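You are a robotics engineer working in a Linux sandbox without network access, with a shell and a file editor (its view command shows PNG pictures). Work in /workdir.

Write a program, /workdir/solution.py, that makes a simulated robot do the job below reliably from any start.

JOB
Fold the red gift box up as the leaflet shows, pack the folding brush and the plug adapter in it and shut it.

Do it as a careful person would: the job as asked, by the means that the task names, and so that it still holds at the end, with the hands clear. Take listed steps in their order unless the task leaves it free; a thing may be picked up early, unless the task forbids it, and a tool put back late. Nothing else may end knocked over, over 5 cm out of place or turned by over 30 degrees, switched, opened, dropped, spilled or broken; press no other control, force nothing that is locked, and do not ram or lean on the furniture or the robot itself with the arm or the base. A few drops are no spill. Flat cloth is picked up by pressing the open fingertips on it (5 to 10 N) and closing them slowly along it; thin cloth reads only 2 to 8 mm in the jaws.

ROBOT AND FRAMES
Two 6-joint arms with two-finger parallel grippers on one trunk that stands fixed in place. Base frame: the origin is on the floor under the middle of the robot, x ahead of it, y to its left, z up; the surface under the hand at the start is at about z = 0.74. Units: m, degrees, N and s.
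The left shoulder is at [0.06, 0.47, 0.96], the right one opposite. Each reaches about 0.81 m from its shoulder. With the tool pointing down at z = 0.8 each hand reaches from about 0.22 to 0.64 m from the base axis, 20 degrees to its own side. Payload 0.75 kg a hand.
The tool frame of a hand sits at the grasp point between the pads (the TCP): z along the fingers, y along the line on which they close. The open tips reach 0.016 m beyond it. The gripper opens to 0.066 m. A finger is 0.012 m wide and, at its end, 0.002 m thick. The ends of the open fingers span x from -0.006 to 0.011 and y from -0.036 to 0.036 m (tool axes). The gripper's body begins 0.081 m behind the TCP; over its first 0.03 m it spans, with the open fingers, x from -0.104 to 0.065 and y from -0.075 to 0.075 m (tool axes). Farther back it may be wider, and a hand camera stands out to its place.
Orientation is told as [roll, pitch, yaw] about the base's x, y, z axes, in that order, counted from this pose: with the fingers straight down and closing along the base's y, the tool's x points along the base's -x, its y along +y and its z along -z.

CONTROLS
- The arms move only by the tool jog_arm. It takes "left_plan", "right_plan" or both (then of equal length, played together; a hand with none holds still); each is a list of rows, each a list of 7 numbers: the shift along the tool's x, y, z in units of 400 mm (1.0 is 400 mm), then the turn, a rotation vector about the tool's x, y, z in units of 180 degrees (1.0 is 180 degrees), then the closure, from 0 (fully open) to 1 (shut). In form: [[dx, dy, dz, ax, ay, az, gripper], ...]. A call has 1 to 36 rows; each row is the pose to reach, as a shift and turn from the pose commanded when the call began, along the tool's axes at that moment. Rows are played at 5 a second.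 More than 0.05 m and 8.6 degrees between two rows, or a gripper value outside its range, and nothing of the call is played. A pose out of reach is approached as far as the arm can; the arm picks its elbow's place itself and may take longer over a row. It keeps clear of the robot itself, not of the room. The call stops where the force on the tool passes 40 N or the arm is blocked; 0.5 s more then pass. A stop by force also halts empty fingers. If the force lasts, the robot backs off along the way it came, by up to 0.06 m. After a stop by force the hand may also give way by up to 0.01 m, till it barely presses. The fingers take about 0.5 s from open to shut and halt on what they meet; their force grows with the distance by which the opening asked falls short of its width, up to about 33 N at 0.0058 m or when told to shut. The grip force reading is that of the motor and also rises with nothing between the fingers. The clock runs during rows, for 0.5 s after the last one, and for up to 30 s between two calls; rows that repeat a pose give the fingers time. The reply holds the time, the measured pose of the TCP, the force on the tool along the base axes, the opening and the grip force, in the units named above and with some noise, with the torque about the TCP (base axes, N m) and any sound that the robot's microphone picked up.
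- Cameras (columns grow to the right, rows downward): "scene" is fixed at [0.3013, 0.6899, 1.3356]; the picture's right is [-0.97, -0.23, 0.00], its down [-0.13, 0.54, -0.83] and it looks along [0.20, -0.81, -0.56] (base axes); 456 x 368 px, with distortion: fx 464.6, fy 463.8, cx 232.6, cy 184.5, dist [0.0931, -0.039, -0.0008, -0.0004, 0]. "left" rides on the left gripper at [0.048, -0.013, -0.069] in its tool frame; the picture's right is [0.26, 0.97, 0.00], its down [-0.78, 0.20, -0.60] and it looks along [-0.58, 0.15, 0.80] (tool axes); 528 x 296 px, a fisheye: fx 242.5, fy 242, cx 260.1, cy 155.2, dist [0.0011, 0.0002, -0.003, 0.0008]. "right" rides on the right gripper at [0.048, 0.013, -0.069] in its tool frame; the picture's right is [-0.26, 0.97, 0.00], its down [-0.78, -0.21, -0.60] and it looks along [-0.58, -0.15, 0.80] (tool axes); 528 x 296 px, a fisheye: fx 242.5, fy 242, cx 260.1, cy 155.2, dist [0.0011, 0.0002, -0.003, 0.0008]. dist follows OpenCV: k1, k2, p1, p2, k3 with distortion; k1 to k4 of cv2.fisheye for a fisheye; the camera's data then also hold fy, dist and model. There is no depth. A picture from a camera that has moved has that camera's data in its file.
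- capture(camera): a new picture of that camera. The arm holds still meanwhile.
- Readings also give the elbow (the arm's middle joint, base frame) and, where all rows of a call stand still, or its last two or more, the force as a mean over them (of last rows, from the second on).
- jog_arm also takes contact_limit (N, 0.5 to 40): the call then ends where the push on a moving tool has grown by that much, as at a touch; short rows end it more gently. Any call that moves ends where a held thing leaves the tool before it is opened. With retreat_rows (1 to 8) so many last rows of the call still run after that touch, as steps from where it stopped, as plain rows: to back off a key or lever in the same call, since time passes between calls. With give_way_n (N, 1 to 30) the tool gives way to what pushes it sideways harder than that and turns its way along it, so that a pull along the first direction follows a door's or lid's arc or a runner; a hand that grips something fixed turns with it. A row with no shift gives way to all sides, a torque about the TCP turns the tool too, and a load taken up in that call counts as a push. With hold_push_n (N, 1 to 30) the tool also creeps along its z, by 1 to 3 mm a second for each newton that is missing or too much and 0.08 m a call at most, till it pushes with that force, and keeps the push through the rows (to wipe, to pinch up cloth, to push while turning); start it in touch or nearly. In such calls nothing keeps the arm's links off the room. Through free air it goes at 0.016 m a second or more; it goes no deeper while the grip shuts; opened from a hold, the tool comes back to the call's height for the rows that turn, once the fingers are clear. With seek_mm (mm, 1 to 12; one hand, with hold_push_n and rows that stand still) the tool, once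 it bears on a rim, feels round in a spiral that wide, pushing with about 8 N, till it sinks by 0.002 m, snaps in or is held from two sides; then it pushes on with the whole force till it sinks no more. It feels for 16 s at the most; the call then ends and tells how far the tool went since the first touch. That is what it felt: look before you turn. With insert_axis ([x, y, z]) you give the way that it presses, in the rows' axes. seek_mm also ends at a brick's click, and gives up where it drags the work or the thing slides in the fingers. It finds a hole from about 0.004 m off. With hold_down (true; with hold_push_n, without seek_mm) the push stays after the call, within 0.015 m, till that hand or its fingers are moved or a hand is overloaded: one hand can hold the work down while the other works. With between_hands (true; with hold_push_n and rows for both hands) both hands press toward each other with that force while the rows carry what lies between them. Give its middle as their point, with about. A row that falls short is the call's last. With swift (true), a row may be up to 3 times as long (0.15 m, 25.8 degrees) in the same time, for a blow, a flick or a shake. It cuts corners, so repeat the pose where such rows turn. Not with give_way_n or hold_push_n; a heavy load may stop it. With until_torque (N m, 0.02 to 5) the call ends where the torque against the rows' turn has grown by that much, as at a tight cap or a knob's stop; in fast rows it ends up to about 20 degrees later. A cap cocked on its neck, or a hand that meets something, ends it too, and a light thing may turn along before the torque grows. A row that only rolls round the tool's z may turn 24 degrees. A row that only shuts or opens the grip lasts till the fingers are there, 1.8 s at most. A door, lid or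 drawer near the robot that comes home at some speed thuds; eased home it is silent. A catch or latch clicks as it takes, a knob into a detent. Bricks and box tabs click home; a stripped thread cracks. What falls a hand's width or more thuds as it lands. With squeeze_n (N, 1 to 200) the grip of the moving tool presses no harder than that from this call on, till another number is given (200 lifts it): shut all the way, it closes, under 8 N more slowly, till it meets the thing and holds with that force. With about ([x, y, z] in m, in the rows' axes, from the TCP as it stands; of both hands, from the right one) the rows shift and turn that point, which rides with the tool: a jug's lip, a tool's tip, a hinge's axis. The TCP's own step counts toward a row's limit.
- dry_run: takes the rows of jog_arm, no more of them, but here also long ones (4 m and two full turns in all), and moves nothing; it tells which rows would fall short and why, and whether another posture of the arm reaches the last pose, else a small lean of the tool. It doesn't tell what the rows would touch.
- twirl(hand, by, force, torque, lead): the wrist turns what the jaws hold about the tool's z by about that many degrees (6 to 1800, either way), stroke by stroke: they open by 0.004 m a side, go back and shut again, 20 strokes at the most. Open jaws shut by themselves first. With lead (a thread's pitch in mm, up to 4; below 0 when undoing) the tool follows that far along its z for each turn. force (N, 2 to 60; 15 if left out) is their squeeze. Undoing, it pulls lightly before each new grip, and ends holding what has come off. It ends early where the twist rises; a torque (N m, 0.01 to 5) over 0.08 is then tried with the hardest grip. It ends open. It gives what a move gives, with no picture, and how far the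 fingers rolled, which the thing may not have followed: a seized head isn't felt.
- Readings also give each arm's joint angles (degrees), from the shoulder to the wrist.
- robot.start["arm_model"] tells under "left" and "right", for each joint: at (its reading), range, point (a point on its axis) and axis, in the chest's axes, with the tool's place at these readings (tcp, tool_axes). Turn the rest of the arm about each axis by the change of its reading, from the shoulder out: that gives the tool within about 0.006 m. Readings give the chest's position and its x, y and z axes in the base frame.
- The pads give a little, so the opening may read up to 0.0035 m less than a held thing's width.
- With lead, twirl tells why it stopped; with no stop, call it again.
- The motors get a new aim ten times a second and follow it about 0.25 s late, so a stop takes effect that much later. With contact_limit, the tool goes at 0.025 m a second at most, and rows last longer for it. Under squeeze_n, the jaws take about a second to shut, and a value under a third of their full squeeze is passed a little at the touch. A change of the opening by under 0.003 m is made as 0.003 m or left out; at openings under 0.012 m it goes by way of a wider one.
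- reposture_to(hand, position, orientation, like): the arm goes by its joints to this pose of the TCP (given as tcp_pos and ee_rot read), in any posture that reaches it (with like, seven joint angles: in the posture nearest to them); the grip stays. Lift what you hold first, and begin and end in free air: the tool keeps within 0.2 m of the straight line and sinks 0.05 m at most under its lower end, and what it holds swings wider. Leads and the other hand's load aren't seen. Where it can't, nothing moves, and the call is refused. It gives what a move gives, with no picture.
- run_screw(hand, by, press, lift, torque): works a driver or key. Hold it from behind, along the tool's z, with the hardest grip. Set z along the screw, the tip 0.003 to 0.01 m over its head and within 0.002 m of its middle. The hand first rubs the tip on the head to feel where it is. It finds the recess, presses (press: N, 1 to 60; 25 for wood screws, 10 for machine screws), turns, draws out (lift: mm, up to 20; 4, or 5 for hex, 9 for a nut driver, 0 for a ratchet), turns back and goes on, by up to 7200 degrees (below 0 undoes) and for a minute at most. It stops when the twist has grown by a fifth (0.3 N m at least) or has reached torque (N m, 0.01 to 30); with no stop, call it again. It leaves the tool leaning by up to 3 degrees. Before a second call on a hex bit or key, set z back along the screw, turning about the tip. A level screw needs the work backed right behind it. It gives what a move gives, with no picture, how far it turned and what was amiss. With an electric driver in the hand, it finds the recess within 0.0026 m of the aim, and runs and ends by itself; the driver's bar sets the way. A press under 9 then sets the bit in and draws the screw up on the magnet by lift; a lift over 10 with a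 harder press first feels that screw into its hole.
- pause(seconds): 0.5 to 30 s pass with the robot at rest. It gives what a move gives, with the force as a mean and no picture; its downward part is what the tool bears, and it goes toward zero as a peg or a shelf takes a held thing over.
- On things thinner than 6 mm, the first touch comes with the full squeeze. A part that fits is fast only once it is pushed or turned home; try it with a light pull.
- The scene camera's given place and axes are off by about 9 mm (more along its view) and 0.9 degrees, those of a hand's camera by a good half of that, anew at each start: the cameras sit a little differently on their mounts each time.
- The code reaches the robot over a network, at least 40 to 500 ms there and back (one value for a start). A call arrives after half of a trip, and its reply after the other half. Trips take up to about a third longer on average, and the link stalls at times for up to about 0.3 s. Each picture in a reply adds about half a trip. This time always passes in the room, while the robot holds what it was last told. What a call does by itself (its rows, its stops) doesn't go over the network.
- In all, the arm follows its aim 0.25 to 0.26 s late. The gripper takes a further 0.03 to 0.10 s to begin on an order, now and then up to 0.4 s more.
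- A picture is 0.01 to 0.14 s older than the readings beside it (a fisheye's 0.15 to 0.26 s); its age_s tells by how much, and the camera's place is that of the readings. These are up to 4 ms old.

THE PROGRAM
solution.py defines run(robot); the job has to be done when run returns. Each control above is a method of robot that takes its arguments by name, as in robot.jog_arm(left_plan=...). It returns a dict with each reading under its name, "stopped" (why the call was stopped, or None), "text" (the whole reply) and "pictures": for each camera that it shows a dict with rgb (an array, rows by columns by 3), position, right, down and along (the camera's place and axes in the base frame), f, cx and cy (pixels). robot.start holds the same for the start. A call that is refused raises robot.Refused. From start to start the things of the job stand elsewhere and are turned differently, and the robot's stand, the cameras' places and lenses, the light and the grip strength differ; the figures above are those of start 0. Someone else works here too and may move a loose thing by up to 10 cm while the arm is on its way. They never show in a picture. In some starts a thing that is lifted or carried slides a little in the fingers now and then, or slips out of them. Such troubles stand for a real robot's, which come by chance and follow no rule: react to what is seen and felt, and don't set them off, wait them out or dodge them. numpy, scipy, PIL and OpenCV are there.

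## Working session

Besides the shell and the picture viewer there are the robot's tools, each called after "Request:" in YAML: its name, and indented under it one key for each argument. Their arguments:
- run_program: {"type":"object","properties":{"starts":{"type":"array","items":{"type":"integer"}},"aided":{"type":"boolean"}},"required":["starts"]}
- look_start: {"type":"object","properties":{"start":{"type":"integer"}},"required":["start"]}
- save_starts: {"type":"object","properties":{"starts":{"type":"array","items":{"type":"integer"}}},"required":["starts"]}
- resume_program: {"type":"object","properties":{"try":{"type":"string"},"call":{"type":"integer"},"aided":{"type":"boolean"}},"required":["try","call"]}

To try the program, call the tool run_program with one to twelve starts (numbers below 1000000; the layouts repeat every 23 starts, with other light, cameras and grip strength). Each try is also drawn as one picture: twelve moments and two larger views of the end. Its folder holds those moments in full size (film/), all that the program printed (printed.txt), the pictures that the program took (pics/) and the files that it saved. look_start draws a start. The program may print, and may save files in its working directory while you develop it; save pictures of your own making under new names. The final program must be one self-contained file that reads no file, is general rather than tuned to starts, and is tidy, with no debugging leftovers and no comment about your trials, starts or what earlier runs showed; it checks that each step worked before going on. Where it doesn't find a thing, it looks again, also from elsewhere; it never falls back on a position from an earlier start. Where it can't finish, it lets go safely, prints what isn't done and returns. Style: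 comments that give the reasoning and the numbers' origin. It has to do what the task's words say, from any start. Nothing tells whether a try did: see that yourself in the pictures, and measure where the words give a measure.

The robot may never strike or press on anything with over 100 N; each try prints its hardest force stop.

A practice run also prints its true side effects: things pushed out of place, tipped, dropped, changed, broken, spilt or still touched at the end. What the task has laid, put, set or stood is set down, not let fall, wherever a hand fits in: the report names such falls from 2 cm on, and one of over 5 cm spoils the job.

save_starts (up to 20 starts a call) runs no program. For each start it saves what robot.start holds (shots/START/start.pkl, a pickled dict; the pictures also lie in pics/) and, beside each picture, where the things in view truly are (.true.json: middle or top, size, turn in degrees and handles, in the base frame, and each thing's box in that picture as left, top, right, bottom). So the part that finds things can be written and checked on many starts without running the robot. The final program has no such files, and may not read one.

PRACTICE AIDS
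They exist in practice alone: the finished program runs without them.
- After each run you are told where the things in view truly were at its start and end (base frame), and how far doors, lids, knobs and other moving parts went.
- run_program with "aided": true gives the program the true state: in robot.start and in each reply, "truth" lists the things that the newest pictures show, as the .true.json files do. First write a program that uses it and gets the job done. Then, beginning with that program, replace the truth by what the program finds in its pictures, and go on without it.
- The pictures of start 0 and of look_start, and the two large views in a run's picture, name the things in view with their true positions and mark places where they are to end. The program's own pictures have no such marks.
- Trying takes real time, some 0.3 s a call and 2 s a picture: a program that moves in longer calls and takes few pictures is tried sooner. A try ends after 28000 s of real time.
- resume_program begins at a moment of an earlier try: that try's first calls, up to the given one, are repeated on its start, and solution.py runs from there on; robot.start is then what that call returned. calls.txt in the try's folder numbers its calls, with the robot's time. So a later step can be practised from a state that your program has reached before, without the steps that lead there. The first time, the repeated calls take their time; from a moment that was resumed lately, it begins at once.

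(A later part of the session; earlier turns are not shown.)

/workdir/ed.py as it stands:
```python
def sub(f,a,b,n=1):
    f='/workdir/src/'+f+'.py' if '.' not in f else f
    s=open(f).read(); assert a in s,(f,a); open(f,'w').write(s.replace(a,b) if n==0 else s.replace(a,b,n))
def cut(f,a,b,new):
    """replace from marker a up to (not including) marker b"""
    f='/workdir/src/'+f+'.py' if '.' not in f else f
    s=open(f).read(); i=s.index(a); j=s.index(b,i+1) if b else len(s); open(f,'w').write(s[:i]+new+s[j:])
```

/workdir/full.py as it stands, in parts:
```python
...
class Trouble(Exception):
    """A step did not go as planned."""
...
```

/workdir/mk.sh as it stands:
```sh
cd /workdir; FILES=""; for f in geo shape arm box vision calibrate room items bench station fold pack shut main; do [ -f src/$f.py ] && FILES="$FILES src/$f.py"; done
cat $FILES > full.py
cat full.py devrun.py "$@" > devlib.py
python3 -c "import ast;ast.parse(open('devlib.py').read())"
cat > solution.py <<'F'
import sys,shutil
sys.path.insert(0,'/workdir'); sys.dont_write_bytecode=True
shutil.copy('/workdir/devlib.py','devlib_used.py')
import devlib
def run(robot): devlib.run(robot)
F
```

```bash
cd /workdir; cat src/bench.py src/main.py; cat exp.py; cat devrun.py | head -120
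```

```text
# --------------------------------------------------------------- the bench

class Bench(Body):
    """The robot, with what it knows of the box and the room."""

    def __init__(self, robot):
        super().__init__(robot)
        self.box = None
        self.loose = {}           # creases that were bent since the last look, with their angles before
        self.items = {}           # poses by name of those seen on the table
        self.boxed = {}           # the same, in the box's frame, of those that lie in it
        self.fallen = set()       # the names of those that have slipped out of the fingers
        self.laid = set()         # and of those that the fingers have set down in the box
        self.lid_bend = 0         # how far the lid's crease has been bent
        self.failures = 0         # how often the present step has been tried in vain
        self.edge = -1.0          # y of the table's right edge
        # Until the table has been surveyed, anything on its far half may be 0.1 m high.
        self.standing = standing_points(0.1 * (CELLS[..., 0] > 0.55))

    def other(self, arm):
        return self.arms[1 - self.arms.index(arm)]

    def lying(self):
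        return [item for item in ITEMS if item.name in self.items]

    def scenery(self, *without):
        """Points on what lies and stands around the box."""
        return np.vstack([self.standing] + [item_points(item, self.items[item.name])
                                            for item in self.lying() if item not in without])

    def things(self, arm):
        """Points on all that this arm must not hit."""
        other = self.other(arm)
        card = [apply(self.box.pose, self.box.points())] if self.box else []
        return np.vstack(card + [self.scenery()] + other.parts(other.q, other.gap))

    def route(self, arm, goal, gap, least=8):
        """A way that passes things by that much (mm): straight out, across by the joints, straight in."""
        things = self.things(arm)
        limit = min(-2, arm.slack(arm.aim[None]) - 0.5)       # an arm at its limits must still get away

        def exits(T, gap):
            for back, up in ((0, 0), (0, 50), (50, 0), (50, 50), (0, 110), (90, 0), (60, 110), (0, 170)):
                end = move(0, 0, up) @ T @ move(0, 0, -back)
                q = arm.ik(polyline([T, end], 0.015, 5))
                if arm.slack(q[1:]) > limit:
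                    room = arm.clearance(q, gap, things)
                    if room.min() > min(room[0], least) - 1.5:
                        yield back + up, end, q[-1]

        ways = product(exits(arm.goal, arm.gap), list(exits(goal, gap)), (0, 70, 150, 160, 240, 320))
        best = least, None
        for (out, start, q0), (back, _, q1), rise in sorted(ways, key=lambda w: w[0][0] + w[1][0] + w[2]):
            middle = (q0 + q1) / 2
            if rise > 150:        # a stretched arm gets higher only by swinging up from the shoulder
                middle[1] -= rise / 1000
            else:
                middle = arm.ik(move(0, 0, rise) @ arm.fk(middle))
            q = np.vstack([np.linspace(q0, middle, 14), np.linspace(middle, q1, 14)])
            if not arm.slack(q) > limit:
                continue
            lowest = 1000 * (apply(arm.fk(q), hand_points(gap))[..., 2].min() - TABLE)
            room = min(arm.clearance(q, max(gap, arm.gap), things).min(), lowest + 10)
            if room > best[0]:
                best = room, ([start] if out else [], [middle, q1] if rise else [q1], [goal] if back else [])
            if room > 25:
                break
        return best[1]

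    def reach(self, arm, goal, gap=None):
        """Bring the hand to a true pose, clear of everything; without a gap, its grip stays."""
        width = arm.gap if gap is None else gap
        way = self.route(arm, goal, width)
        if not way and self.send_away(self.other(arm)):
            way = self.route(arm, goal, width)
        if not (way := way or self.route(arm, goal, width, least=3)):
            raise Trouble(f"the {arm.hand} arm has no free way")
        out, across, back = way
        if out:
            self.go(arm, *out)
        self.swing(arm, *across, gap=gap)
        self.sync(arm, arm.aim)
        if back:
            self.go(arm, *back, hold=1)

    # ---- looking

    def view(self, arm=None):
        pic = self.picture(arm)
        camera = arm.camera(pic["q"]) if arm else camera_pose(pic)
        # Of its own arm, a camera has only the fingers and their rail before it.
        parts = [part for each in self.arms for part in each.parts(each.q, each.gap)[:3 if each is arm else None]]
        return View(pic, camera, STAND_PARTS + parts)

    def aim_camera(self, arm, target, distance=340, slope=40, veer=0):
        """Put the hand's camera that far (mm) from the target, looking down on it from its own side."""
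        gap = 66 if arm.empty else arm.gap
        changes = sorted(product((0, 50, 100, 160), (0, -12, 12, -24, 24), (0, -20, 20, -40, 40)),
                         key=lambda c: c[0] / 3 + abs(c[1]) + abs(c[2]) * 0.7)
        for last_resort in (False, True):
            things = self.things(arm)
            for farther, steeper, aside in changes:
                # The clear part of the picture lies about 21 degrees off the fingers' axis.
                T = (pose(p=target) @ turn(2, arm.heading(target) + veer + aside) @ turn(1, -slope - steeper)
                     @ move(0, 0, distance + farther) @ turn(1, 21) @ DOWN @ move(-48, 0, 69))
                q = arm.ik(T)[None]
                if arm.slack(q) > 5 and arm.clearance(q, gap, things)[0] > 40:
                    if apart(T, arm.goal)[0] > 0.03 or apart(T, arm.goal)[1] > 8 or gap > arm.gap + 5:
                        self.reach(arm, T, None if arm.load else gap)
                    return
            if last_resort or not self.send_away(self.other(arm)):
                raise Trouble(f"the {arm.hand} hand has no place to look from")

    def overview(self, veer=0):
        """Both hands stand back and look at the box."""
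        points = apply(self.box.pose, self.box.points())
        target = (points.min(0) + points.max(0)) / 2
        for arm in sorted(self.arms, key=lambda arm: np.linalg.norm(arm.goal[:3, 3] - target)):
            self.aim_camera(arm, target, veer=veer * np.sign(arm.shoulder[1]))
        return [self.view(arm) for arm in self.arms]

    def park(self, arm):
        """Out of the other arm's way."""
        side = np.sign(arm.shoulder[1])
        self.reach(arm, move(350, 380 * side, 1020) @ turn(2, -30 * side) @ DOWN)

    def send_away(self, arm):
        """Park an arm unless it is at work, and tell whether it was. The other one stays put meanwhile."""
        other = self.other(arm)
        if arm.busy:
            return False
        busy, other.busy = other.busy, True
        try:
            self.park(arm)
        finally:
            other.busy = busy
        return True

    def expect(self, **angles):
        """Take it that creases now stand at these angles, until the next look."""
        self.loose = {name: self.box[name] for name in angles} | self.loose
        self.box = self.box.but(**angles)

    def look(self):
        """See where the box is and how its loose creases stand; if that fails, from other sides too."""
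        for veer in (0, -30, 25):
            views = self.overview(veer)
            box = see_box(views, self.box, self.loose)
            # If that fits badly, the box may have been moved, or the creases may have stayed as they were.
            for guess in [self.box] + [self.box.but(**self.loose)] * bool(self.loose):
                if mismatch(views, box) > 0.015:
                    bent = [name for name in PANELS if self.box[name]]
                    again = see_box(views, search_box(views, guess, 140, 48)[0], bent)
                    box = min(box, again, key=lambda box: mismatch(views, box))
            if mismatch(views, box) < 0.04:
                # Red on red, the double wall's inside is hardly seen; but the tabs leave it no choice.
                self.box, self.loose = box.but(rim=82, inner=98) if box.locked else box, {}
                return
        raise Trouble("the box does not look as it should")

    def glance(self, arm, shift=3.5):
        """A last look from just over the work: it takes out what is left of this arm's errors (about `shift` mm)."""
        views = [self.view(arm)]
        box = see_box(views, self.box, self.loose, shift)
        if mismatch(views, box) < 0.1 and 1000 * apart(box.pose, self.box.pose)[0] < 4 * shift:
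            self.box = box
        elif self.failures < 3:   # once three full looks have found it in between, they count for more
            raise Trouble("the box is not where it was")

    def find_blank(self, veer):
        """Search the scene picture and, if that isn't enough, the hands' pictures from more and more places."""
        def search(views):
            # By area the blank is much the same end for end, so its edges tell which way round it lies.
            found = [search_box(views, Box(x=380, y=-80, yaw=yaw), 300, 42) for yaw in (0, 90, 180, -90)]
            return max(found, key=lambda entry: sum(locate_camera(view, entry[0])[2] for view in views))

        views = [self.view()]
        for y in (None, 0, -200, 200):
            if y is not None:
                for arm in self.arms:
                    self.aim_camera(arm, mm(380, y, 740), distance=400)
                views += [self.view(arm) for arm in self.arms] + [self.view()]
            box, share = search(views)
            if share > 0.35:
                self.box = box
                self.box, share = search(views + self.overview(veer))
                if share > 0.45:
                    return
        raise Trouble("the flat box was not found")

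    def calibrate(self):
        """Find the blank and the arms' errors; anew if the blank was moved meanwhile."""
        for arm in self.arms:
            self.sync(arm, arm.q)
        for attempt, veer in enumerate((0, -30, 25, 0)):
            self.find_blank(veer)
            sights, views = {arm: [] for arm in self.arms}, []

            def note(view):
                sight = sight_of(view, self.box)
                views.append(view)
                if sight:
                    sights[view.pic["arm"]].append(sight)
                    self.box, good = fit_errors(sights, self.box)
                    return good

            for view in self.overview():
                note(view)
            for arm in self.arms:
                self.park(self.other(arm))
                pic = views[self.arms.index(arm)].pic
                for q in telling_postures(arm, pic, self.box, self.things(arm), 10, attempt):
                    if self.route(arm, arm.fk(q), 66):
                        self.reach(arm, arm.fk(q), 66)
                        note(self.view(arm))
            last = self.overview()
            good = [note(view) for view in last][-1]
            for view in views:
                view.camera = view.pic["arm"].camera(view.pic["q"])
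            before, after = (see_box(pair, self.box) for pair in (views[:2], last))
            shift, angle = apart(before.pose, after.pose)
            if good and min(good) >= 9 and shift < 0.003 and angle < 1:
                return views
        raise Trouble("the arms could not be calibrated")

    def sweep(self, x):
        """Pictures of a strip across the table, x mm ahead."""
        views = []
        for arm in self.arms:
            side = np.sign(arm.shoulder[1])
            for y in (-190, -40, 110, 260):
                self.aim_camera(arm, mm(x, side * y, 740), distance=310, slope=35)
                views.append(self.view(arm))
        return views

    def note_item(self, item, views, allowed=True):
        """Search the table as far as the hands get. Gives the item as it lies, or None."""
        x, y, _ = np.moveaxis(CELLS, -1, 0)
        allowed = allowed & (x > 0.15) & (x < 0.73) & (y > self.edge) & (y < 0.5) & (distance_map(self.standing) > 12)
        kinds = KINDS[item.name][:None if item.name in self.fallen else 1]
        T, score, item = max(((*find_item(kind, views, allowed), kind) for kind in kinds), key=lambda entry: entry[1])
        if score > item.least:
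            self.items[item.name] = T
            return item

    def survey(self, views):
        """Learn where the table ends and what is on it."""
        views = views[-2:] + self.sweep(580)
        self.edge = table_edge(views, self.box)
        self.standing = standing_points(neighbour_heights(views))
        for item in ITEMS:
            self.note_item(item, views)


# ----------------------------------------------------------------- the job

def stages(bench):
    """The leaflet's steps: what is to be done, by which step, to what, and how it shows to be done."""
    def past(angle):
        return lambda name: bench.box[name] > angle

    return [("raise the sides", raise_panel, SIDES, past(55)),
            ("set the sides upright", overbend_side, SIDES, past(78)),
            ("fold the ears in", fold_ear, EARS, past(65)),
            ("crease the front wall", crease_front, ["front"], past(15)),
            ("raise it and roll the inner wall over", roll_inner_wall, ["front"], past(84)),
            ("press its tabs home", press_tabs, ["tabs"], lambda _: bench.clicks >= TABS),
            ("raise the lid's wings", raise_panel, WINGS, past(50)),
            ("raise the flap and the back wall", raise_back, ["back"], past(25)),
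            ("pack the brush and the adapter", pack_item, list(KINDS), lambda name: packed(bench, name)),
            ("crease the lid", crease_lid, ["lid"], past(12)),
            ("tuck the wings and the flap in", tuck_lid, ["flap", "lid", *WINGS], past(80)),
            ("press the lid flush", press_lid, ["lid"], lambda _: bench.box["back"] + bench.box["lid"] > 178.5)]


def run(robot):
    bench = Worker(robot)
    todo = stages(bench)
    try:
        bench.survey(bench.calibrate())
        while todo:
            bench.persist(*todo[0][1:])
            todo.pop(0)
        print("The box is folded, packed and shut.")
    except Exception as trouble:  # whatever has gone wrong, the hands must let go
        bench.back_off()
        print(f"Giving up: {trouble}. Not done: {'; '.join(stage[0] for stage in todo)}.")
import json
OPT=json.load(open('/workdir/opt.json'))
_gl=DevBench.glance; _KEYS=list(FLAP_IN)
def _glance(s,arm,shift=3.5):
    _gl(s,arm,shift)
    if shift>5 and s.failures==0 and OPT.get('abort'): raise Trouble('forced')
    if shift>5 and s.failures==0 and OPT.get('err'):
        s.box=s.box.at(s.box.pose@move(*OPT['err'][:2],0)@turn(2,OPT['err'][2])); print('INJECT',OPT['err'])
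DevBench.glance=_glance
_tuck=tuck_lid
def tuck_lid(b,n):
    FLAP_IN[:]=[(60,70,15,33,62),(60,90,5,33,62),(66,92,0,33,62),(70,92,0,28,62)] if OPT.get('weak') and b.failures==0 else _KEYS
    _tuck(b,n)
def body(b,resumed):
    b.failures=0; chain(b,resumed,10); b.verbose=True; chain(b,True,12)

# ======================= dev wrapper
import pickle,os,sys,traceback,time
np.set_printoptions(linewidth=200,suppress=True,precision=1)
NAMES={'lid':'lid','lid flap':'flap','back wall':'back','left lid wing':'left_wing','right lid wing':'right_wing','left front ear':'left_front_ear','right front ear':'right_front_ear','left back ear':'left_back_ear','right back ear':'right_back_ear','left side':'left_side','right side':'right_side','front wall':'front','wall top':'rim','inner wall':'inner'}
SHORT={n:(''.join(w[0] for w in n.split('_')).upper() if '_' in n else n) for n in PANELS}
PIV={'lid':(0,123.8),'flap':(0,246.6),'back':(0,66.5),'left_wing':(-87,185.5),'right_wing':(87,185.5),'left_front_ear':(-120.7,-63.2),'right_front_ear':(120.7,-63.2),'left_back_ear':(-120.7,63.2),'right_back_ear':(120.7,63.2),'left_side':(-91.5,0),'right_side':(91.5,0),'front':(0,-66.5),'rim':(0,-123.5),'inner':(0,-130.5)}
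def truth_box(things,old=None,guess=None):
    T={t['name'].replace('red gift box ',''):t for t in things}
    B=Box(old or {}); parts={NAMES[k]:t for k,t in T.items() if k in NAMES}
    for n,t in parts.items(): B[n]=t['now']
    t=T.get('red gift box')
    if t: B.update(x=t['centre'][0]*1000,y=t['centre'][1]*1000,yaw=t['yaw'])
    if 'inside' in T: B['yaw']=T['inside']['yaw']
    ref=guess or old
    if ref and abs(wrap(B['yaw']-ref['yaw']))>135: B['yaw']=wrap(B['yaw']+180)
    def known(n): return n=='base' or (n in parts and known(PANELS[n][0]))
    use=[n for n in parts if known(PANELS[n][0])]
    if use:
        x0=np.array([B['x'],B['y'],B['yaw']],float)
        def res(x):
            b=B.but(x=x[0],y=x[1],yaw=x[2]); fr=b.frames(); F=b.pose
            return np.r_[np.concatenate([(apply(F@fr[n],mm(*PIV[n],1.5))-parts[n]['pivot'])[:2]*1000 for n in use]),(x-x0)*([1,1,1] if t else [.001,.001,.01])]
        x=least_squares(res,x0,max_nfev=5).x; B.update(x=x[0],y=x[1],yaw=x[2])
    B.seen=set(parts); B.lift=(t['centre'][2]-.7415,t.get('tilt')) if t else None
    return B
def brief(B,skip=True):
    return '(%.0f %.0f %.1f) '%(B['x'],B['y'],B['yaw'])+' '.join('%s%s%.0f'%(SHORT[n],'=' if n in getattr(B,'seen',PANELS) else '~',B[n]) for n in PANELS if n!='base' and abs(B[n])>1.5 and not(skip and n in SIDES+EARS+['front'] and abs(B[n]-88)<4.6) and not(skip and n in('rim','inner') and abs(B['inner']-99)<5 and abs(B['rim']-82)<5))+(' UP%.0f,%s'%(B.lift[0]*1000,B.lift[1]) if getattr(B,'lift',None) and (B.lift[0]>.0015 or (B.lift[1] or 0)>1) else '')
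class DevBench(Worker):
    def __init__(s,robot):
        s.calls=0; s.log=[]; s.seen=robot.start.get('truth',[]); s._tb=None; s._old=None; s.npic=0; s.wall=0
        super().__init__(robot)
    def call(s,control,**k):
        t=time.time(); r=super().call(control,**k); s.calls+=1; s.wall+=time.time()-t
        if 'truth' in r: s.seen=r['truth']; s._old=s._tb or s._old; s._tb=None
        for l in r['text'].split('\n'):
            if any(w in l for w in('heard','stopped','short')) and 'truth' not in l: print('   ',s.calls,'NOTE',l[:200])
        return r
    def view(s,arm=None):
        v=super().view(arm); s.npic+=1
        s.log.append(dict(call=s.calls,pic={k:(x.hand if k=='arm' and x else x) for k,x in v.pic.items()},camera=v.camera,open=np.packbits(v.open>0),truth=s.seen,box=s.box and dict(s.box),err=[a.err for a in s.arms]))
        return v
    @property
    def true(s):
        if s._tb is None: s._tb=truth_box(s.seen,s._old,s.box)
        return s._tb
    def tell(s,a,tag=''):
        if not s.seen: print(s.calls,tag,a.hand[0],'gap %.1f'%a.gap); return
        F=inv(s.box.pose); T=F@a.now; D=F@a.goal
        P=apply(inv(s.true.pose)@a.now,np.array([[3,k*a.gap/2,16] for k in(1,-1)])/1000)*1000
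        f=lambda v,n=0:','.join('%.*f'%(n,x) for x in v)
        print(s.calls,tag,a.hand[0],'off',f((T[:3,3]-D[:3,3])*1000),'tips',f(P[0],1),f(P[1],1),'F',f(F[:3,:3]@a.force),'gap %.1f'%a.gap,brief(s.true))
    def mark(s,name):
        rb,lg=s.robot,s.log; s.robot=None; s.log=[]
        pickle.dump(s,open('ck_%s_%d.pkl'%(name,s.calls),'wb')); s.robot,s.log=rb,lg; print('MARK',name,s.calls,'pics',s.npic,'wall %.0f cpu %.0f sim %.0f'%(s.wall,time.process_time(),s.reply['time_s']))
    def diff(s):
        if not s.seen: return brief(s.box)
        B,T=s.box,s.true
        return brief(B)+' | err %.0f %.0f %.1f '%(B['x']-T['x'],B['y']-T['y'],wrap(B['yaw']-T['yaw']))+' '.join('%s%+.0f'%(SHORT[n],B[n]-T[n]) for n in T.seen if abs(B[n]-T[n])>(3.5 if n not in ('rim','inner') else 8))+(' UP%.0f,%s'%(T.lift[0]*1000,T.lift[1]) if T.lift and (T.lift[0]>.0015 or (T.lift[1] or 0)>1) else '')
    verbose=False
    def together(s,tracks,hold=0,**o):
        try: super().together(tracks,hold,**o)
        finally:
            if s.verbose:
                for t in tracks:
                    if t[0].busy: s.tell(t[0],'    ')
    def look(s):
        MM.clear()
        try: super().look()
        finally: print(s.calls,'look',' '.join(MM),s.diff())
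    def glance(s,arm,*a,**k):
        MM.clear(); B=s.box
        try: super().glance(arm,*a,**k)
        finally: print(s.calls,' glance',arm.hand[0],' '.join(MM),'%.1f %.1f %.1f'%tuple(s.box[k]-B[k] for k in('x','y','yaw')),s.diff().split('|')[-1] if s.loose else '')
    def station(s,*a):
        r=super().station(*a); print(s.calls,'station',r[0].hand[0].upper(),r[1] if len(str(r[1]))<40 else ''); return r
    def shift_box(s,goal,sc):
        super().shift_box(goal,sc); print(s.calls,' shifted',s.diff())
    def grip(s,arm,*a,**k):
        g=super().grip(arm,*a,**k); s.tell(arm,'  grip'); return g
    def anchor(s,*a):
        B=s.box; super().anchor(*a); print(s.calls,'  anchor %.1f %.1f'%(s.box['x']-B['x'],s.box['y']-B['y']),s.diff().split('|')[-1])
MM=[]; _mm=mismatch
def mismatch(*a):
    r=_mm(*a); MM.append('%.3f'%r); return r
_fi=find_item
def find_item(*a):
    r=_fi(*a); print('   find',a[0].name[:4],'%.2f'%r[1],r[0][:2,3]*1000); return r
def chain(b,resumed,upto=99):
    if not resumed: b.survey(b.calibrate()); print(b.diff(),'edge %.3f'%b.edge); b.stage=0; b.mark('s0')
    for k,(what,step,names,done) in enumerate(stages(b)):
        if b.stage<=k<upto:
            print('==',k,what); b.persist(step,names,done); b.stage=k+1; b.mark('s%d'%(k+1))
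def run(robot):
    sys.stdout=open('dev.txt','w',buffering=1)
    if robot.start['time_s']>0.5: b=pickle.load(open('/workdir/resume.pkl','rb')); b.robot=robot; b.loose=dict(b.loose); b.boxed=getattr(b,"boxed",None) or dict(getattr(b,"packed",{})); b.lid_bend=getattr(b,"lid_bend",30); b.fallen=getattr(b,"fallen",set()); b.laid=getattr(b,"laid",set(b.boxed))
    else: b=DevBench(robot)
    try: body(b,robot.start['time_s']>0.5)
    except Exception: traceback.print_exc(file=sys.stdout)
    finally: pickle.dump(b.log,open('log.pkl','wb'))
```

```bash
cd /workdir; cat src/arm.py src/station.py
```

```text
# -------------------------------------------------------------------- arms

class Trouble(Exception):
    """A step did not go as planned."""


DOWN = turn(1, 180)
LINKS = 0.3059, 0.3, 0.2          # upper arm, forearm, wrist to TCP (arm_model)
KINK = np.radians(11.31)          # the upper arm's bend: its angle less the shoulder's reading
LIMITS = np.radians([[-175, -92.7, -9.3, -175, -105, -175], [175, 81.3, 166.7, 175, 126, 175]])
STIFFNESS = np.degrees([0.9, 4.6, 4.0, 0.6, 0.65, 0.18])  # N m / rad, from pressing on the table
JOINTS = [0, 1, 3, 4, 5, 6]       # of the seven readings; the third never moves


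class Arm:
    """Kinematics and servo model of one arm.

    `err` holds what the readings don't know: the base's turn and shift (6), the joints'
    zero errors (6) and the camera's mount (6). Poses that include it are called true.
    """

    def __init__(self, hand, start):
        self.hand = hand
        self.mirror = np.array([-1, 1, 1, -1, 1, -1]) if hand == "left" else np.ones(6)
        self.kink = np.array([0, KINK, -KINK, 0, 0, 0])
        self.shoulder = np.add(start["arm_model"][hand]["point"][1], start["chest position"])
        self.err = np.zeros(18)
        self.update(start)
        self.mount = inv(self.read) @ camera_pose(start["pictures"][hand])
        self.command = self.read      # the pose last commanded
        self.aim = self.q             # the joints that command is to give
        self.sense = np.zeros(6)      # the way each joint last moved
        self.closure = 0.0
        self.load = None              # the held item's middle in the tool frame, and its half sizes (mm)
        self.busy = False             # at work, and not to be sent out of the way

    def update(self, reply):
        R = Rotation.from_euler("xyz", reply[self.hand + "_ee_rot"], degrees=True).as_matrix()
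        self.read = pose(R, reply[self.hand + "_tcp_pos"]) @ DOWN
        q = np.radians(reply[self.hand + "_joint angles"])[JOINTS] * self.mirror + self.kink
        self.q = self.refine(q, self.read)
        self.gap = 1000 * reply[self.hand + "_finger_gap"]
        self.force = np.array(reply.get(self.hand + "_mean force", reply[self.hand + "_force"]))

    def chain(self, q, err):
        """Frames after each joint, and the tool's."""
        q = np.asarray(q) + err[6:12]
        T, frames = pose(p=self.shoulder) @ twist(err), []
        for i, (axis, length) in enumerate(zip((2, 1, 1, 2, 1, 2), (0, 0, LINKS[0], LINKS[1], 0, 0))):
            T = T @ pose(p=length * Z) @ about(axis, q[..., i])
            frames.append(T)
        return frames + [T @ pose(p=LINKS[2] * Z)]

    def fk(self, q, err=None):
        return self.chain(q, self.err if err is None else err)[-1]

    def nominal(self, q):
        return self.fk(q, np.zeros(18))

    def axes(self, q):
        """Origins and axes of the joints, and the tool's pose."""
        frames = self.chain(q, np.zeros(18))
        axes = [T[:3, k] for T, k in zip(frames, (2, 1, 1, 2, 1, 2))]
        return np.array(frames)[:6, :3, 3], np.array(axes), frames[-1]

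    def refine(self, q, read):
        """The joint readings are rounded to 0.1 degrees; the pose reading is finer."""
        at, axes, T = self.axes(q)
        J = np.vstack([np.cross(axes, T[:3, 3] - at).T, 0.1 * axes.T])
        e = np.r_[read[:3, 3] - T[:3, 3], 0.1 * rotvec(read[:3, :3] @ T[:3, :3].T)]
        return q + np.linalg.solve(J.T @ J + 1e-4 * np.eye(6), J.T @ e)

    def ik(self, T):
        """Joints for true poses, elbow up and wrist not flipped; NaN where out of reach."""
        T = inv(pose(p=self.shoulder) @ twist(self.err)) @ T
        x, y, z = np.moveaxis(T[..., :3, 3] - LINKS[2] * T[..., :3, 2], -1, 0)
        a, b = LINKS[:2]
        cos = (x * x + y * y + z * z - a * a - b * b) / (2 * a * b)
        bend = np.arccos(np.where(np.abs(cos) < 1, cos, np.nan))
        waist = np.arctan2(y, x)
        lift = np.arctan2(np.hypot(x, y), z) - np.arctan2(b * np.sin(bend), a + b * np.cos(bend))
        M = about(1, -lift - bend) @ about(2, -waist) @ T
        wrist = [np.arctan2(M[..., 1, 2], M[..., 0, 2]), np.arccos(np.clip(M[..., 2, 2], -1, 1)),
                 np.arctan2(M[..., 2, 1], -M[..., 2, 0])]
        return np.stack([waist, lift, bend] + wrist, -1) - self.err[6:12]

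    def slack(self, q):
        """Degrees left along a joint path (last but one axis) to a limit or a singular posture."""
        room = np.degrees(np.minimum(q - LIMITS[0], LIMITS[1] - q))
        room[..., 1] *= 2         # a degree at the shoulder is worth more than one at the wrist
        room[..., 2] = np.minimum(room[..., 2], np.degrees(q[..., 2]) - 15)
        room[..., 4] = np.minimum(room[..., 4], np.degrees(q[..., 4]) - 8)
        jump = np.abs(np.diff(q, axis=-2)).max((-1, -2), initial=0) > 2.2
        return np.where(jump, -99, np.nan_to_num(room, nan=-99).min((-1, -2)))

    @property
    def now(self):
        return self.fk(self.q)

    @property
    def goal(self):
        return self.fk(self.aim)

    @property
    def empty(self):
        return self.gap < 66 * (1 - self.closure) + 1.5

    def heading(self, points):
        """The direction (degrees) from the shoulder to points."""
        x, y, _ = np.moveaxis(points - self.shoulder, -1, 0)
        return np.degrees(np.arctan2(y, x))

    def camera(self, q, err=None):
        err = self.err if err is None else err
        return self.fk(q, err) @ self.mount @ twist(err[12:])

    def parts(self, q, gap):
        """Points that span the hand's parts, the forearm and the upper arm."""
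        frames = self.chain(q, self.err)
        return [apply(frames[-1], p) for p in hand_parts(gap)] + [apply(frames[i], LINK_POINTS) for i in (2, 1)]

    def off_stand(self, q, gap):
        """Distance (mm) of the hand from the limit at the robot's stand, which goes by the readings."""
        hand = apply(self.nominal(q), hand_points(gap))
        return 1000 * np.maximum(hand[..., 0] - STAND[0], hand[..., 2] - STAND[1]).min(-1)

    def clearance(self, q, gap, points):
        """Least distance (mm) of hand, load and forearm from the points and the stand, for each posture."""
        frames = self.chain(q, self.err)
        p = apply(inv(frames[2]), points)
        p[..., 2] -= np.clip(p[..., 2], 0, LINKS[1])
        forearm = 1000 * np.linalg.norm(p, axis=-1).min(-1, initial=1) - 45
        # The stand's limit has its own margin, so it weighs less than real things.
        stand = self.off_stand(q, gap)
        stand = np.where(stand > 0, 10 + 3 * stand, stand)
        distances = [hand_distance(frames[-1], gap, points), forearm, stand]
        if self.load:
            outside = 1000 * np.abs(apply(inv(frames[-1] @ self.load[0]), points)) - self.load[1]
            distances.append(block(*np.moveaxis(outside, -1, 0)).min(-1))
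        return np.min(distances, 0)

    def play_of(self, q):
        """How far each joint sags under the links' weight, and the friction band by which it trails.

        Masses and bands were fitted to free moves.
        """
        at, axes, T = self.axes(q)
        weight = np.zeros(6)
        for mass, centre, n in ((0.8, (at[1] + at[2]) / 2, 2), (0.75, (at[2] + at[4]) / 2, 4),
                                (0.75, apply(T, mm(-15, 0, -120)), 6), (0.1, apply(T, mm(0, 0, -148)), 5)):
            weight[:n] += np.sum(axes[:n] * np.cross(centre - at[:n], -9.81 * mass * Z), 1)
        return (np.radians([0, 0.158, 0.18, 0.65, 0.45, 0]) * weight,
                np.radians([0.26, 0.13 + 0.08 * abs(weight[1]), 0.45, 0.12, 0.09, 0.22]))

    def lead(self, q, push):
        """The command that brings the soft joints to q and has them push with that force (N)."""
        at, axes, T = self.axes(q)
        sag, band = self.play_of(q)
        self.sense = np.clip(self.sense + (q - self.aim) / np.radians(0.08), -1, 1)
        self.aim = q
        return q - sag + self.sense * band + np.cross(axes, T[:3, 3] - at) @ push / STIFFNESS

    def note_stop(self):
        """Any stop makes the measured pose the command; by the time of the reading, the arm has sagged from it."""
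        sag, band = self.play_of(self.q)
        self.command = self.nominal(self.q - sag + np.clip(sag, -band, band))


def closure_for(gap):
    return float(np.clip(1 - gap / 66, 0, 1))


class Body:
    """Plays paths of true poses on the robot and takes pictures."""

    def __init__(self, robot):
        self.robot = robot
        self.arms = [Arm(hand, robot.start) for hand in ("left", "right")]
        self.reply = robot.start
        self.clicks = 0           # how many have been heard

    def call(self, control, **arguments):
        try:
            reply = getattr(self.robot, control)(**arguments)
        except self.robot.Refused as refusal:
            raise Trouble(f"{control} was refused: {refusal}")
        self.clicks += "".join(re.findall("heard:.*", reply["text"])).count("click")
        if "left_tcp_pos" in reply:
            self.reply = reply
            for arm in self.arms:
                arm.update(reply)
        return reply

    def sync(self, arm, q):
        """Go to joints q close by. Rows are relative to the last command; this makes it known exactly."""
        q = arm.lead(q, np.zeros(3))
        T = arm.nominal(q)
        like = np.zeros(7)
        like[JOINTS] = np.degrees((q - arm.kink) * arm.mirror)
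        angles = Rotation.from_matrix((T @ DOWN)[:3, :3]).as_euler("xyz", degrees=True)
        self.call("reposture_to", hand=arm.hand, position=T[:3, 3].tolist(), orientation=angles.tolist(),
                  like=like.tolist())
        arm.command = T

    def play(self, arm, joints, gap=None, push=0.0, hold=0, **options):
        self.together([(arm, joints, gap, push)], hold, **options)

    def together(self, tracks, hold=0, **options):
        """Play equally long tracks (arm, joints, gaps in mm, push in N: downward or a vector)."""
        arms, paths = [track[0] for track in tracks], []
        for arm, joints, gap, push in tracks:
            gaps = np.broadcast_to(66 * (1 - arm.closure) if gap is None else gap, len(joints))
            push = -push * Z if np.isscalar(push) else push
            paths.append([(arm.nominal(arm.lead(q, push)), closure_for(g)) for q, g in zip(joints, gaps)])
        rows, last = [], [arm.command for arm in arms]
        for goals in zip(*paths):
            n = max(len(polyline([A, B], 0.048, 8.3)) - 1 for A, (B, _) in zip(last, goals))
            rows += [[(between(A, B, k / n), c) for A, (B, c) in zip(last, goals)] for k in range(1, n + 1)]
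            last = [B for B, _ in goals]
        rows += rows[-1:] * hold
        while rows:
            plans = {arm.hand + "_plan": [] for arm in arms}
            for row in rows[:36]:
                for arm, (T, closure) in zip(arms, row):
                    D = inv(arm.command) @ T
                    plans[arm.hand + "_plan"].append([*D[:3, 3] / 0.4, *rotvec(D[:3, :3]) / np.pi, closure])
            stopped = self.call("jog_arm", **{k: np.array(v).tolist() for k, v in plans.items()}, **options)["stopped"]
            for arm, (T, closure) in zip(arms, row):
                arm.command, arm.closure = T, closure
            for arm in self.arms * bool(stopped):
                arm.note_stop()
            # Card that snaps over between the fingers ends a call as a lost load would; then the rest follows.
            snapped = re.search(r"row (\d+).*left the tool", stopped or "")
            if stopped and (not snapped or any(arm.load for arm in arms)):
                for arm in arms:
                    arm.aim = arm.q
                raise Trouble(f"the arm was stopped: {stopped}")
            rows = rows[min(int(snapped[1]), len(rows) - 1) if snapped else 36:]

    def go(self, arm, *poses, step=0.015, degrees=5, **how):
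        """Follow straight pieces through true poses."""
        joints = arm.ik(polyline([arm.goal, *poses], step, degrees))
        if arm.slack(joints) < -4:
            raise Trouble(f"the {arm.hand} arm cannot follow its path")
        self.play(arm, joints[1:], **how)

    def swing(self, arm, *postures, **how):
        """Go through postures along straight lines in joint space."""
        corners = [arm.aim, *postures]
        dense = np.vstack([np.linspace(a, b, int(np.abs(b - a).max() / 0.015) + 2) for a, b in zip(corners, postures)])
        poses, keep = arm.fk(dense), [0]
        for i in range(1, len(dense)):
            d, a = apart(poses[keep[-1]], poses[i])
            if d > 0.03 or a > 6.5:
                keep.append(i)
        self.play(arm, np.vstack([dense[keep[1:]], postures[-1]]), **how)

    def picture(self, arm=None):
        name = arm.hand if arm else "scene"
        pic = dict(self.call("capture", camera=name)["pictures"][name], arm=arm)
        if arm:
            pic.update(q=arm.refine(arm.q, camera_pose(pic) @ inv(arm.mount)), gap=arm.gap)
        return pic


# ------------------------------------------------ where and how to do a step
# The arms reach only parts of the blank, so each step offers its ways as paths in the box's
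# frame, and the box is moved when none of them can be followed where it lies.

# `shared` picks the poses during which the other hand holds the box; `rising` names the panels
# that leave the table; `suits` may rule out arms and places.
Way = namedtuple("Way", "choice poses gap shared rising suits", defaults=[slice(None), (), lambda arm, frame: True])
Plan = namedtuple("Plan", "merit arm way hold")
ENOUGH, PLENTY = 6, 20            # degrees or mm to spare along a way


def straddle(hinge, roll, gap, spin, out=0, along=0, up=0):
    """One fingertip at a crease and the other `gap` farther out, rolled up about the first."""
    return (hinge @ move(out, along, up) @ turn(1, -roll) @ turn(2, -90 * spin) @ DOWN
            @ move(0, spin * gap / 2, 0) @ FINGERTIP)


def pressing(place, heading, tilt, spin, gap):
    """The fingertips down on a place (mm), the hand leaning back from `heading`."""
    T = move(*place) @ turn(2, heading) @ turn(1, -tilt) @ DOWN @ turn(2, spin) @ FINGERTIP
    return move(0, 0, place[2] - 1000 * apply(T, np.vstack(hand_parts(gap)[:2]))[:, 2].min()) @ T


def raised(box):
    """Points on the card that stands off the table."""
    points = box.points()
    return points[points[:, 2] > 0.008]


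def off_stand(frames, points):
    """Distance (mm) of card from the robot's stand, which overhangs the table: only flat card fits under it."""
    return 1000 * (apply(frames, points)[..., 0].min(-1, initial=1) - STAND[0])


def holds(boxes, places, gap, tilts=(12, 22, 32)):
    """Ways to press the blank down at one of the places, clear of its walls in each of these states."""
    walls, ways = np.vstack([raised(box) for box in boxes]), []
    for place, heading, tilt, spin in product(places, range(0, 360, 15), tilts, (0, 180)):
        T = pressing((*place, CARD), heading, tilt, spin, gap)
        poses = np.array([T @ move(0, 0, -30), T])
        if hand_distance(poses, gap, walls).min() > 4:
            ways.append(Way(None, poses, gap))
    return ways


def wall_grips(box):
    """Ways to pinch a standing wall from above: over it, around it and shut on it."""
    ways = []
    for name, spin in product(SIDES + ["front"] * int(box.locked), (1, -1)):
        thick, lean = 10 if name == "front" else CARD, 57 * np.cos(np.radians(box[name]))
        inside, gap = min(lean, 0) + CARD / 2 - thick - 8, abs(lean) + thick + 16
        poses = np.array([straddle(box.hinge(name), 0, gap, spin, inside, up=up) for up in (70, 12)]
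                         + [straddle(box.hinge(name), 0, thick, spin, CARD / 2 - thick, up=12)])
        if box[name] > 55 and hand_distance(poses, gap, box.points(family("lid"))).min() > 10:
            ways.append(Way(name, poses, gap))
    return ways


def partners(way, offers):
    """The other hand's offers that keep clear of a way: the ways, their poses and their distances."""
    if offers is None:
        return None
    poses = np.array([offer.poses for offer in offers])
    hand = apply(way.poses[way.shared], hand_points(way.gap)).reshape(-1, 3)
    room = np.array([hand_distance(offer.poses[-1], offer.gap, hand) for offer in offers])
    keep = np.flatnonzero(room > 5)
    return [offers[k] for k in keep], poses[keep], room[keep]


def detour(start, places, room, nearest, goals, free):
    """The stops on a way over a grid of places (x, y, yaw) to one of the goals, by Dijkstra's search; or None."""
    steps = np.array(list(product((-1, 0, 1), repeat=3)))
    queue, reached = [(0, k, []) for k in sorted(nearest)], set()
    while queue:
        cost, k, route = heappop(queue)
        if k in reached or not free(places[route[-1]] if route else start, places[k]):
            continue
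        reached.add(k)
        route = route + [k]
        if k in goals:
            stops, route = [start], places[route]
            while len(route):     # each stop takes a new grip, so corners are cut where they can be
                last = next(n for n in reversed(range(len(route))) if free(stops[-1], route[n]))
                stops, route = stops + [route[last]], route[last + 1:]
            return stops[1:]
        around = np.ravel_multi_index((np.unravel_index(k, room.shape) + steps).T, room.shape, ("clip", "clip", "wrap"))
        for n, length, spare in zip(around, np.linalg.norm(steps, axis=1), room.flat[around]):
            if spare > 0 and n not in reached:
                heappush(queue, (cost + length * (1 + 10 / spare), n, route))


class Worker(Bench):
    """Chooses among ways, moves the box to suit them, and has the moves that all steps share."""

    holder = None                 # the arm that last held the box down
    berth = 4                     # mm by which the card is to pass other things

    def ease(self, arm, T, gap, scenery):
        """What the arm has to spare along true poses: to its limits, the stand, the table's edge and things."""
        q = arm.ik(T)
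        slack = arm.slack(q)
        if slack < 0:
            return slack
        return min(slack, arm.off_stand(q, gap).min() + 5, 1000 * (T[:, 1, 3].min() - self.edge) - 15,
                   hand_distance(T, gap, scenery).min() - 4)

    def plan(self, frame, options, scenery):
        """The best arm, way and hold with the box at `frame`, or None."""
        best = Plan(0, None, None, None)
        for arm, (way, offers) in product(self.arms, options):
            ease = min(self.ease(arm, frame @ way.poses, way.gap, scenery), PLENTY)
            if ease < ENOUGH or off_stand(frame, self.box.points(way.rising)) < 0 or not way.suits(arm, frame):
                continue
            if offers is None:
                best = max(best, Plan(ease + PLENTY, arm, way, None), key=lambda plan: plan.merit)
                continue
            other, (hold_ways, poses, room) = self.other(arm), offers
            joints, room = other.ik(frame @ poses), np.minimum(room, PLENTY)
            slack = np.minimum(other.slack(joints), ease)
            bounds = (slack + room) * (slack >= ENOUGH)
            for k in np.argsort(-bounds)[:8]:
                if bounds[k] > best.merit:
                    hold = hold_ways[k]
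                    both = min(ease, self.ease(other, frame @ hold.poses, hold.gap, scenery))
                    links = np.vstack(other.parts(joints[k, -1], hold.gap)[-2:])
                    free = np.all(arm.clearance(arm.ik(frame @ way.poses[way.shared]), way.gap, links) > 10)
                    if free and both >= ENOUGH and both + room[k] > best.merit:
                        best = Plan(both + room[k], arm, way, hold)
        return best if best.arm else None

    def better_place(self, options, scenery):
        """The places by which to slide the box, weighing the way against what is then to spare; or None."""
        box, distance = self.box, distance_map(scenery)
        card = box.points()
        low = card[card[:, 2] < 0.07]
        walls = card[(card[:, 2] > 0.008) & (card[:, 2] < STAND[1] - TABLE)]

        def margins(frames):
            points = apply(frames, low)
            # Flat panels may jut 25 mm over the table's edge, and reach 65 mm under the stand.
            # The leaflets lean along the far side, from x = 0.66 m on at the nearest.
            return np.stack([distance[cells_of(points)].min(-1) - self.berth,
                             1000 * (points[..., 1].min(-1) - self.edge) + 25, 660 - 1000 * points[..., 0].max(-1),
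                             off_stand(frames, low) + 65, off_stand(frames, walls)], -1)

        def free(start, end):
            return np.all(margins(polyline([start, end], 0.005, 1)) > now - 1)

        # A flat blank can be dragged but not turned: the fingertips have too little leverage on it.
        axes = range(250, 460, 15), range(-290, 200, 20), range(-180, 180, 10) if wall_grips(box) else [box["yaw"]]
        x, y, yaw = np.array(list(product(*axes))).T
        cost = np.hypot(x - box["x"], y - box["y"]) / 25 + np.abs(wrap(yaw - box["yaw"])) / (10 if box.locked else 4)
        places, now = box.but(x=x, y=y, yaw=yaw).pose, np.minimum(margins(box.pose), 0)
        room, best, blocked = np.zeros(len(places)), (-np.inf, None), set()
        for batch in np.array_split(np.argsort(cost), 60):
            if 2 * PLENTY - cost[batch[0]] < best[0]:
                break
            room[batch] = margins(places[batch]).min(-1)
            batch = batch[room[batch] > 0]
            slack = np.max([arm.slack(arm.ik(places[batch, None] @ way.poses))
                            * (off_stand(places[batch], box.points(way.rising)[::2]) > 6)
                            for arm, (way, _) in product(self.arms, options)], 0)
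            for k, spare, price in zip(batch, slack, cost[batch] + np.maximum(15 - room[batch], 0) / 3):
                if spare >= ENOUGH + 2 and min(spare, PLENTY) + PLENTY - price > best[0]:
                    plan = self.plan(places[k], options, scenery)
                    if plan and plan.merit - price > best[0] and free(box.pose, places[k]):
                        best = plan.merit - price, [places[k]]
                    elif plan:
                        blocked.add(k)
        if best[1] is None and blocked:
            nearest = [k for k in np.argsort(cost) if room[k] > 0][:30]
            return detour(box.pose, places, room.reshape([len(axis) for axis in axes]), nearest, blocked, free)
        return best[1]

    def shift_box(self, goal, scenery):
        """Slide the box toward a pose, as far as one grip goes: by a wall or, while flat, by pressing on it."""
        path, best = polyline([self.box.pose, goal], 0.012, 3), ((1, 0),)
        flat_places = [(0, 0)] if self.box["back"] else [(0, 0), (0, 185)]
        for grips in (wall_grips(self.box), holds([self.box], flat_places, 66, (12,))):
            for arm, grip in product(self.arms, grips):
                if self.ease(arm, path[0] @ grip.poses, grip.gap, scenery) > 2:
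                    eases = np.array([self.ease(arm, F @ grip.poses, grip.gap, scenery) for F in path] + [0])
                    count = np.argmax(eases <= 2)
                    best = max(best, ((count, eases[:count].min()), arm, grip), key=lambda entry: entry[0])
            if best[0][0] > 1:
                break
        else:
            raise Trouble("the box cannot be taken hold of to move it")
        (count, _), arm, grip = best
        self.clear_for(arm, path[:count] @ grip.poses[-1], grip.gap)
        self.approach(arm, grip.poses[0], grip.gap)
        self.work(arm, grip.poses[1])
        F = path[count - 1]
        if grip.choice:
            if self.grip(arm, self.box.pose @ grip.poses[2], 15) < 1.2:
                raise Trouble("the wall was missed")
            try:
                self.go(arm, *path[1:count] @ grip.poses[2], hold=2)
            finally:
                if apart(arm.now, F @ grip.poses[2])[0] > 0.006:
                    self.berth += 8       # it has run into something that the survey made too small
                self.box = self.box.at(arm.now @ inv(grip.poses[2]))
        else:
            # Fingertips slip on card unless they press hard, and then they lag: so they also push ahead.
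            self.go(arm, arm.goal, push=8, hold=1)
            ahead = (F @ grip.poses[1] - arm.goal)[:3, 3]
            self.go(arm, *path[1:count] @ grip.poses[1], push=3.5 * unit(ahead) - 8 * Z, degrees=3, hold=2)
            self.box = self.box.at(F)
        self.release(arm, grip.gap, self.box.pose @ grip.poses[1])
        self.leave(arm, self.box.pose @ grip.poses[0])
        self.look()

    def station(self, ways, offers=None):
        """Choose an arm and one of the ways, and for the other arm one of the offers; move the box if need be."""
        if self.failures > 1:     # the way that seems best has not worked, so others get their turn
            ways = [ways[k] for k in np.random.default_rng(self.failures).permutation(len(ways))[::2]]
        options = [(way, partners(way, offers)) for way in ways]
        options = [(way, offers) for way, offers in options if offers is None or offers[0]]
        for _ in range(7):
            scenery = self.scenery()
            plan = self.plan(self.box.pose, options, scenery)
            if plan:
                self.clear_for(plan.arm, self.box.pose @ plan.way.poses, plan.way.gap)
                return plan.arm, plan.way.choice, plan.hold
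            places = self.better_place(options, scenery)
            stops = len(places) if places else np.inf
            # Sliding an item aside is safer than threading the box past it by several stops.
            if stops > 2 and make_room(self, options, stops):
                continue
            if not places:
                break
            self.shift_box(places[0], scenery)
        raise Trouble("the box cannot be got to where the next step is within reach")

    # ---- shared moves

    def clear_for(self, arm, poses, gap):
        """Send the other hand away if it is near this arm's path."""
        other, swept = self.other(arm), np.vstack([part for q in arm.ik(poses) for part in arm.parts(q, gap)])
        if not other.busy and hand_distance(other.goal, other.gap, swept) < 40:
            self.park(other)

    def work(self, arm, *poses, **how):
        """Follow poses in the box's frame."""
        self.go(arm, *self.box.pose @ np.array(poses), **how)

    def approach(self, arm, T, gap):
        """Come to a pose in the box's frame and, unless the other hand has the box, make sure it is there."""
        self.reach(arm, self.box.pose @ T, gap)
        arm.busy = True
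        if not self.other(arm).busy:
            self.glance(arm)

    def hold(self, arm, way, force):
        self.holder = arm
        self.approach(arm, way.poses[0], way.gap)
        self.work(arm, way.poses[1], step=0.008)
        self.go(arm, arm.goal, push=force, hold=1)

    def grip(self, arm, T, squeeze, push=0.0, least=4):
        """Shut the fingers with that force (N) till they go no farther or are within `least`. Gives the opening."""
        for _ in range(6):
            before = arm.gap
            self.go(arm, T, gap=0, push=push, hold=4, squeeze_n=squeeze)
            if abs(arm.gap - before) < 1.5 or arm.gap < least:
                break
        return arm.gap

    def release(self, arm, gap, T=None):
        if abs(arm.gap - gap) > 3:
            self.go(arm, arm.goal if T is None else T, gap=gap, hold=5, squeeze_n=200)

    def leave(self, arm, T=None):
        """Draw the hand off, by default along its fingers."""
        self.go(arm, arm.goal @ move(0, 0, -40) if T is None else T)
        arm.busy = False

    def anchor(self, arm, T):
        """The hand has drawn the blank along, and stands at that pose in its frame."""
        shift = 1000 * (arm.now - self.box.pose @ T)[:, 3]
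        self.box = self.box.but(x=self.box["x"] + shift[0], y=self.box["y"] + shift[1])

    def rise(self, arm):
        """Up by about 40 mm: straight or, with a stretched arm, by a swing from the shoulder."""
        above = move(0, 0, 40) @ arm.goal
        if arm.slack(np.array([arm.aim, arm.ik(above)])) > -2:
            self.go(arm, above)
        else:
            self.swing(arm, arm.aim - np.radians([0, 5, 0, 0, 0, 0]))

    def back_off(self):
        """After trouble: let go of the card and get the hands off it."""
        for arm in sorted(self.arms, key=lambda arm: arm is self.holder):
            moves = [lambda: self.release(arm, min(arm.gap + 16, 66)), lambda: self.leave(arm), lambda: self.rise(arm)]
            for step in moves * arm.busy:
                try:
                    step()
                except Trouble:
                    pass
            arm.busy = False

    def persist(self, step, names, done):
        """Repeat a step, which sees to one of the names, until a look shows all of them done."""
        self.failures = tries = 0
        while todo := [name for name in names if not done(name)]:
            tries += 1
            if self.failures > 8 or tries > 16:
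                raise Trouble(f"it did not work with: {', '.join(todo)}".replace("_", " "))
            try:
                step(self, todo)
            except Trouble as trouble:
                print(f"Starting the step over: {trouble}.")
                self.back_off()
            self.look()
            self.failures += not any(map(done, todo))
```

```bash
cd /workdir; cat > e.py <<'E'
from ed import *
sub('arm','''        for arm, joints, gap, push in tracks:
            gaps =''','''        for arm, joints, gap, push in tracks:
            if np.isnan(joints).any():
                raise Trouble(f"the {arm.hand} arm does not reach that far")
            gaps =''')
E
python e.py; echo '{"abort":1}' > opt.json; sh mk.sh exp.py; awk 'length>120' full.py | head; cat mc2.py | head -60
```

```text
from fake import *
import copy
S=pickle.load(open('surveys.pkl','rb')); RUNS=sorted(S)
class Drift(FakeBench):
    def look(s):
        for _ in range(5):
            d=s.rng.normal(0,[5,5,1.2])*(1 if not s.box.locked else .5); B=s.box.but(x=s.box['x']+d[0],y=s.box['y']+d[1],yaw=s.box['yaw']+d[2])
            c=B.points(); D=distance_map(s.scenery())
            def m(B):
                P=apply(B.pose,c[c[:,2]<.07]); return np.array([D[cells_of(P)].min()+2,off_stand(B.pose,raised(B)[raised(B)[:,2]<.07]),1000*(P[:,1].min()-s.edge)+30])
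            if np.all(m(B)>=np.minimum(m(s.box),0)): s.box=B; break
        super().look()
def make(seed):
    run=RUNS[seed%len(RUNS)]; r=S[run]; b=Drift(r['n']); b.rng=rng=np.random.default_rng(seed)
    b.box=Box(r['box']); b.standing=r['standing']+np.r_[rng.normal(0,.004,2),0]; b.edge=r['edge']+.004*rng.integers(-1,2)
    b.items={k:pose(p=np.r_[rng.normal(0,.004,2),0])@T for k,T in b.items.items()}; b.overview(); return run,b
def play(b,k0=0,seed=None):
    CUR[0]=b
    for k,(name,step,names,done) in list(enumerate(stages(b)))[k0:]:
        b.out.append('|%d'%k); b.failures=0; n=0
        while todo:=[k for k in names if not done(k)]:
            n+=1; keep=copy.deepcopy(b)
            try: step(b,todo)
            except Trouble as e:
                b.out.append('{%s @%s}'%(str(e)[:40],'/'.join(f.name for f in traceback.extract_tb(e.__traceback__)[2:]))); b.back_off()
                if seed is not None and not b.failures: keep.k=k; pickle.dump(keep,open('v/mc_%d_%d.pkl'%(seed,k),'wb'))
                b.failures+=1
                if b.failures>3: return False
            b.look()
            if n>14: b.out.append('LOOP'); return False
    return True
if __name__=='__main__':
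  import mc2
  for seed in map(int,sys.argv[1:]):
    run,b=mc2.make(seed); t=time.time()
    _d=detour
    def dd(*a):
        r=_d(*a); b.out.append('D%d'%len(r or ())); return r
    lib.detour=dd
    try: ok=play(b,0,seed)
    except Exception as e: ok=False; b.out.append('CRASH '+traceback.format_exc().replace('\n',' ')[-400:])
    print(seed,run,'ok' if ok else 'FAIL','%ds'%(time.time()-t),'shifts',b.shifts,'low %.0f/%.0f'%b.low,''.join(b.out),flush=True)
```

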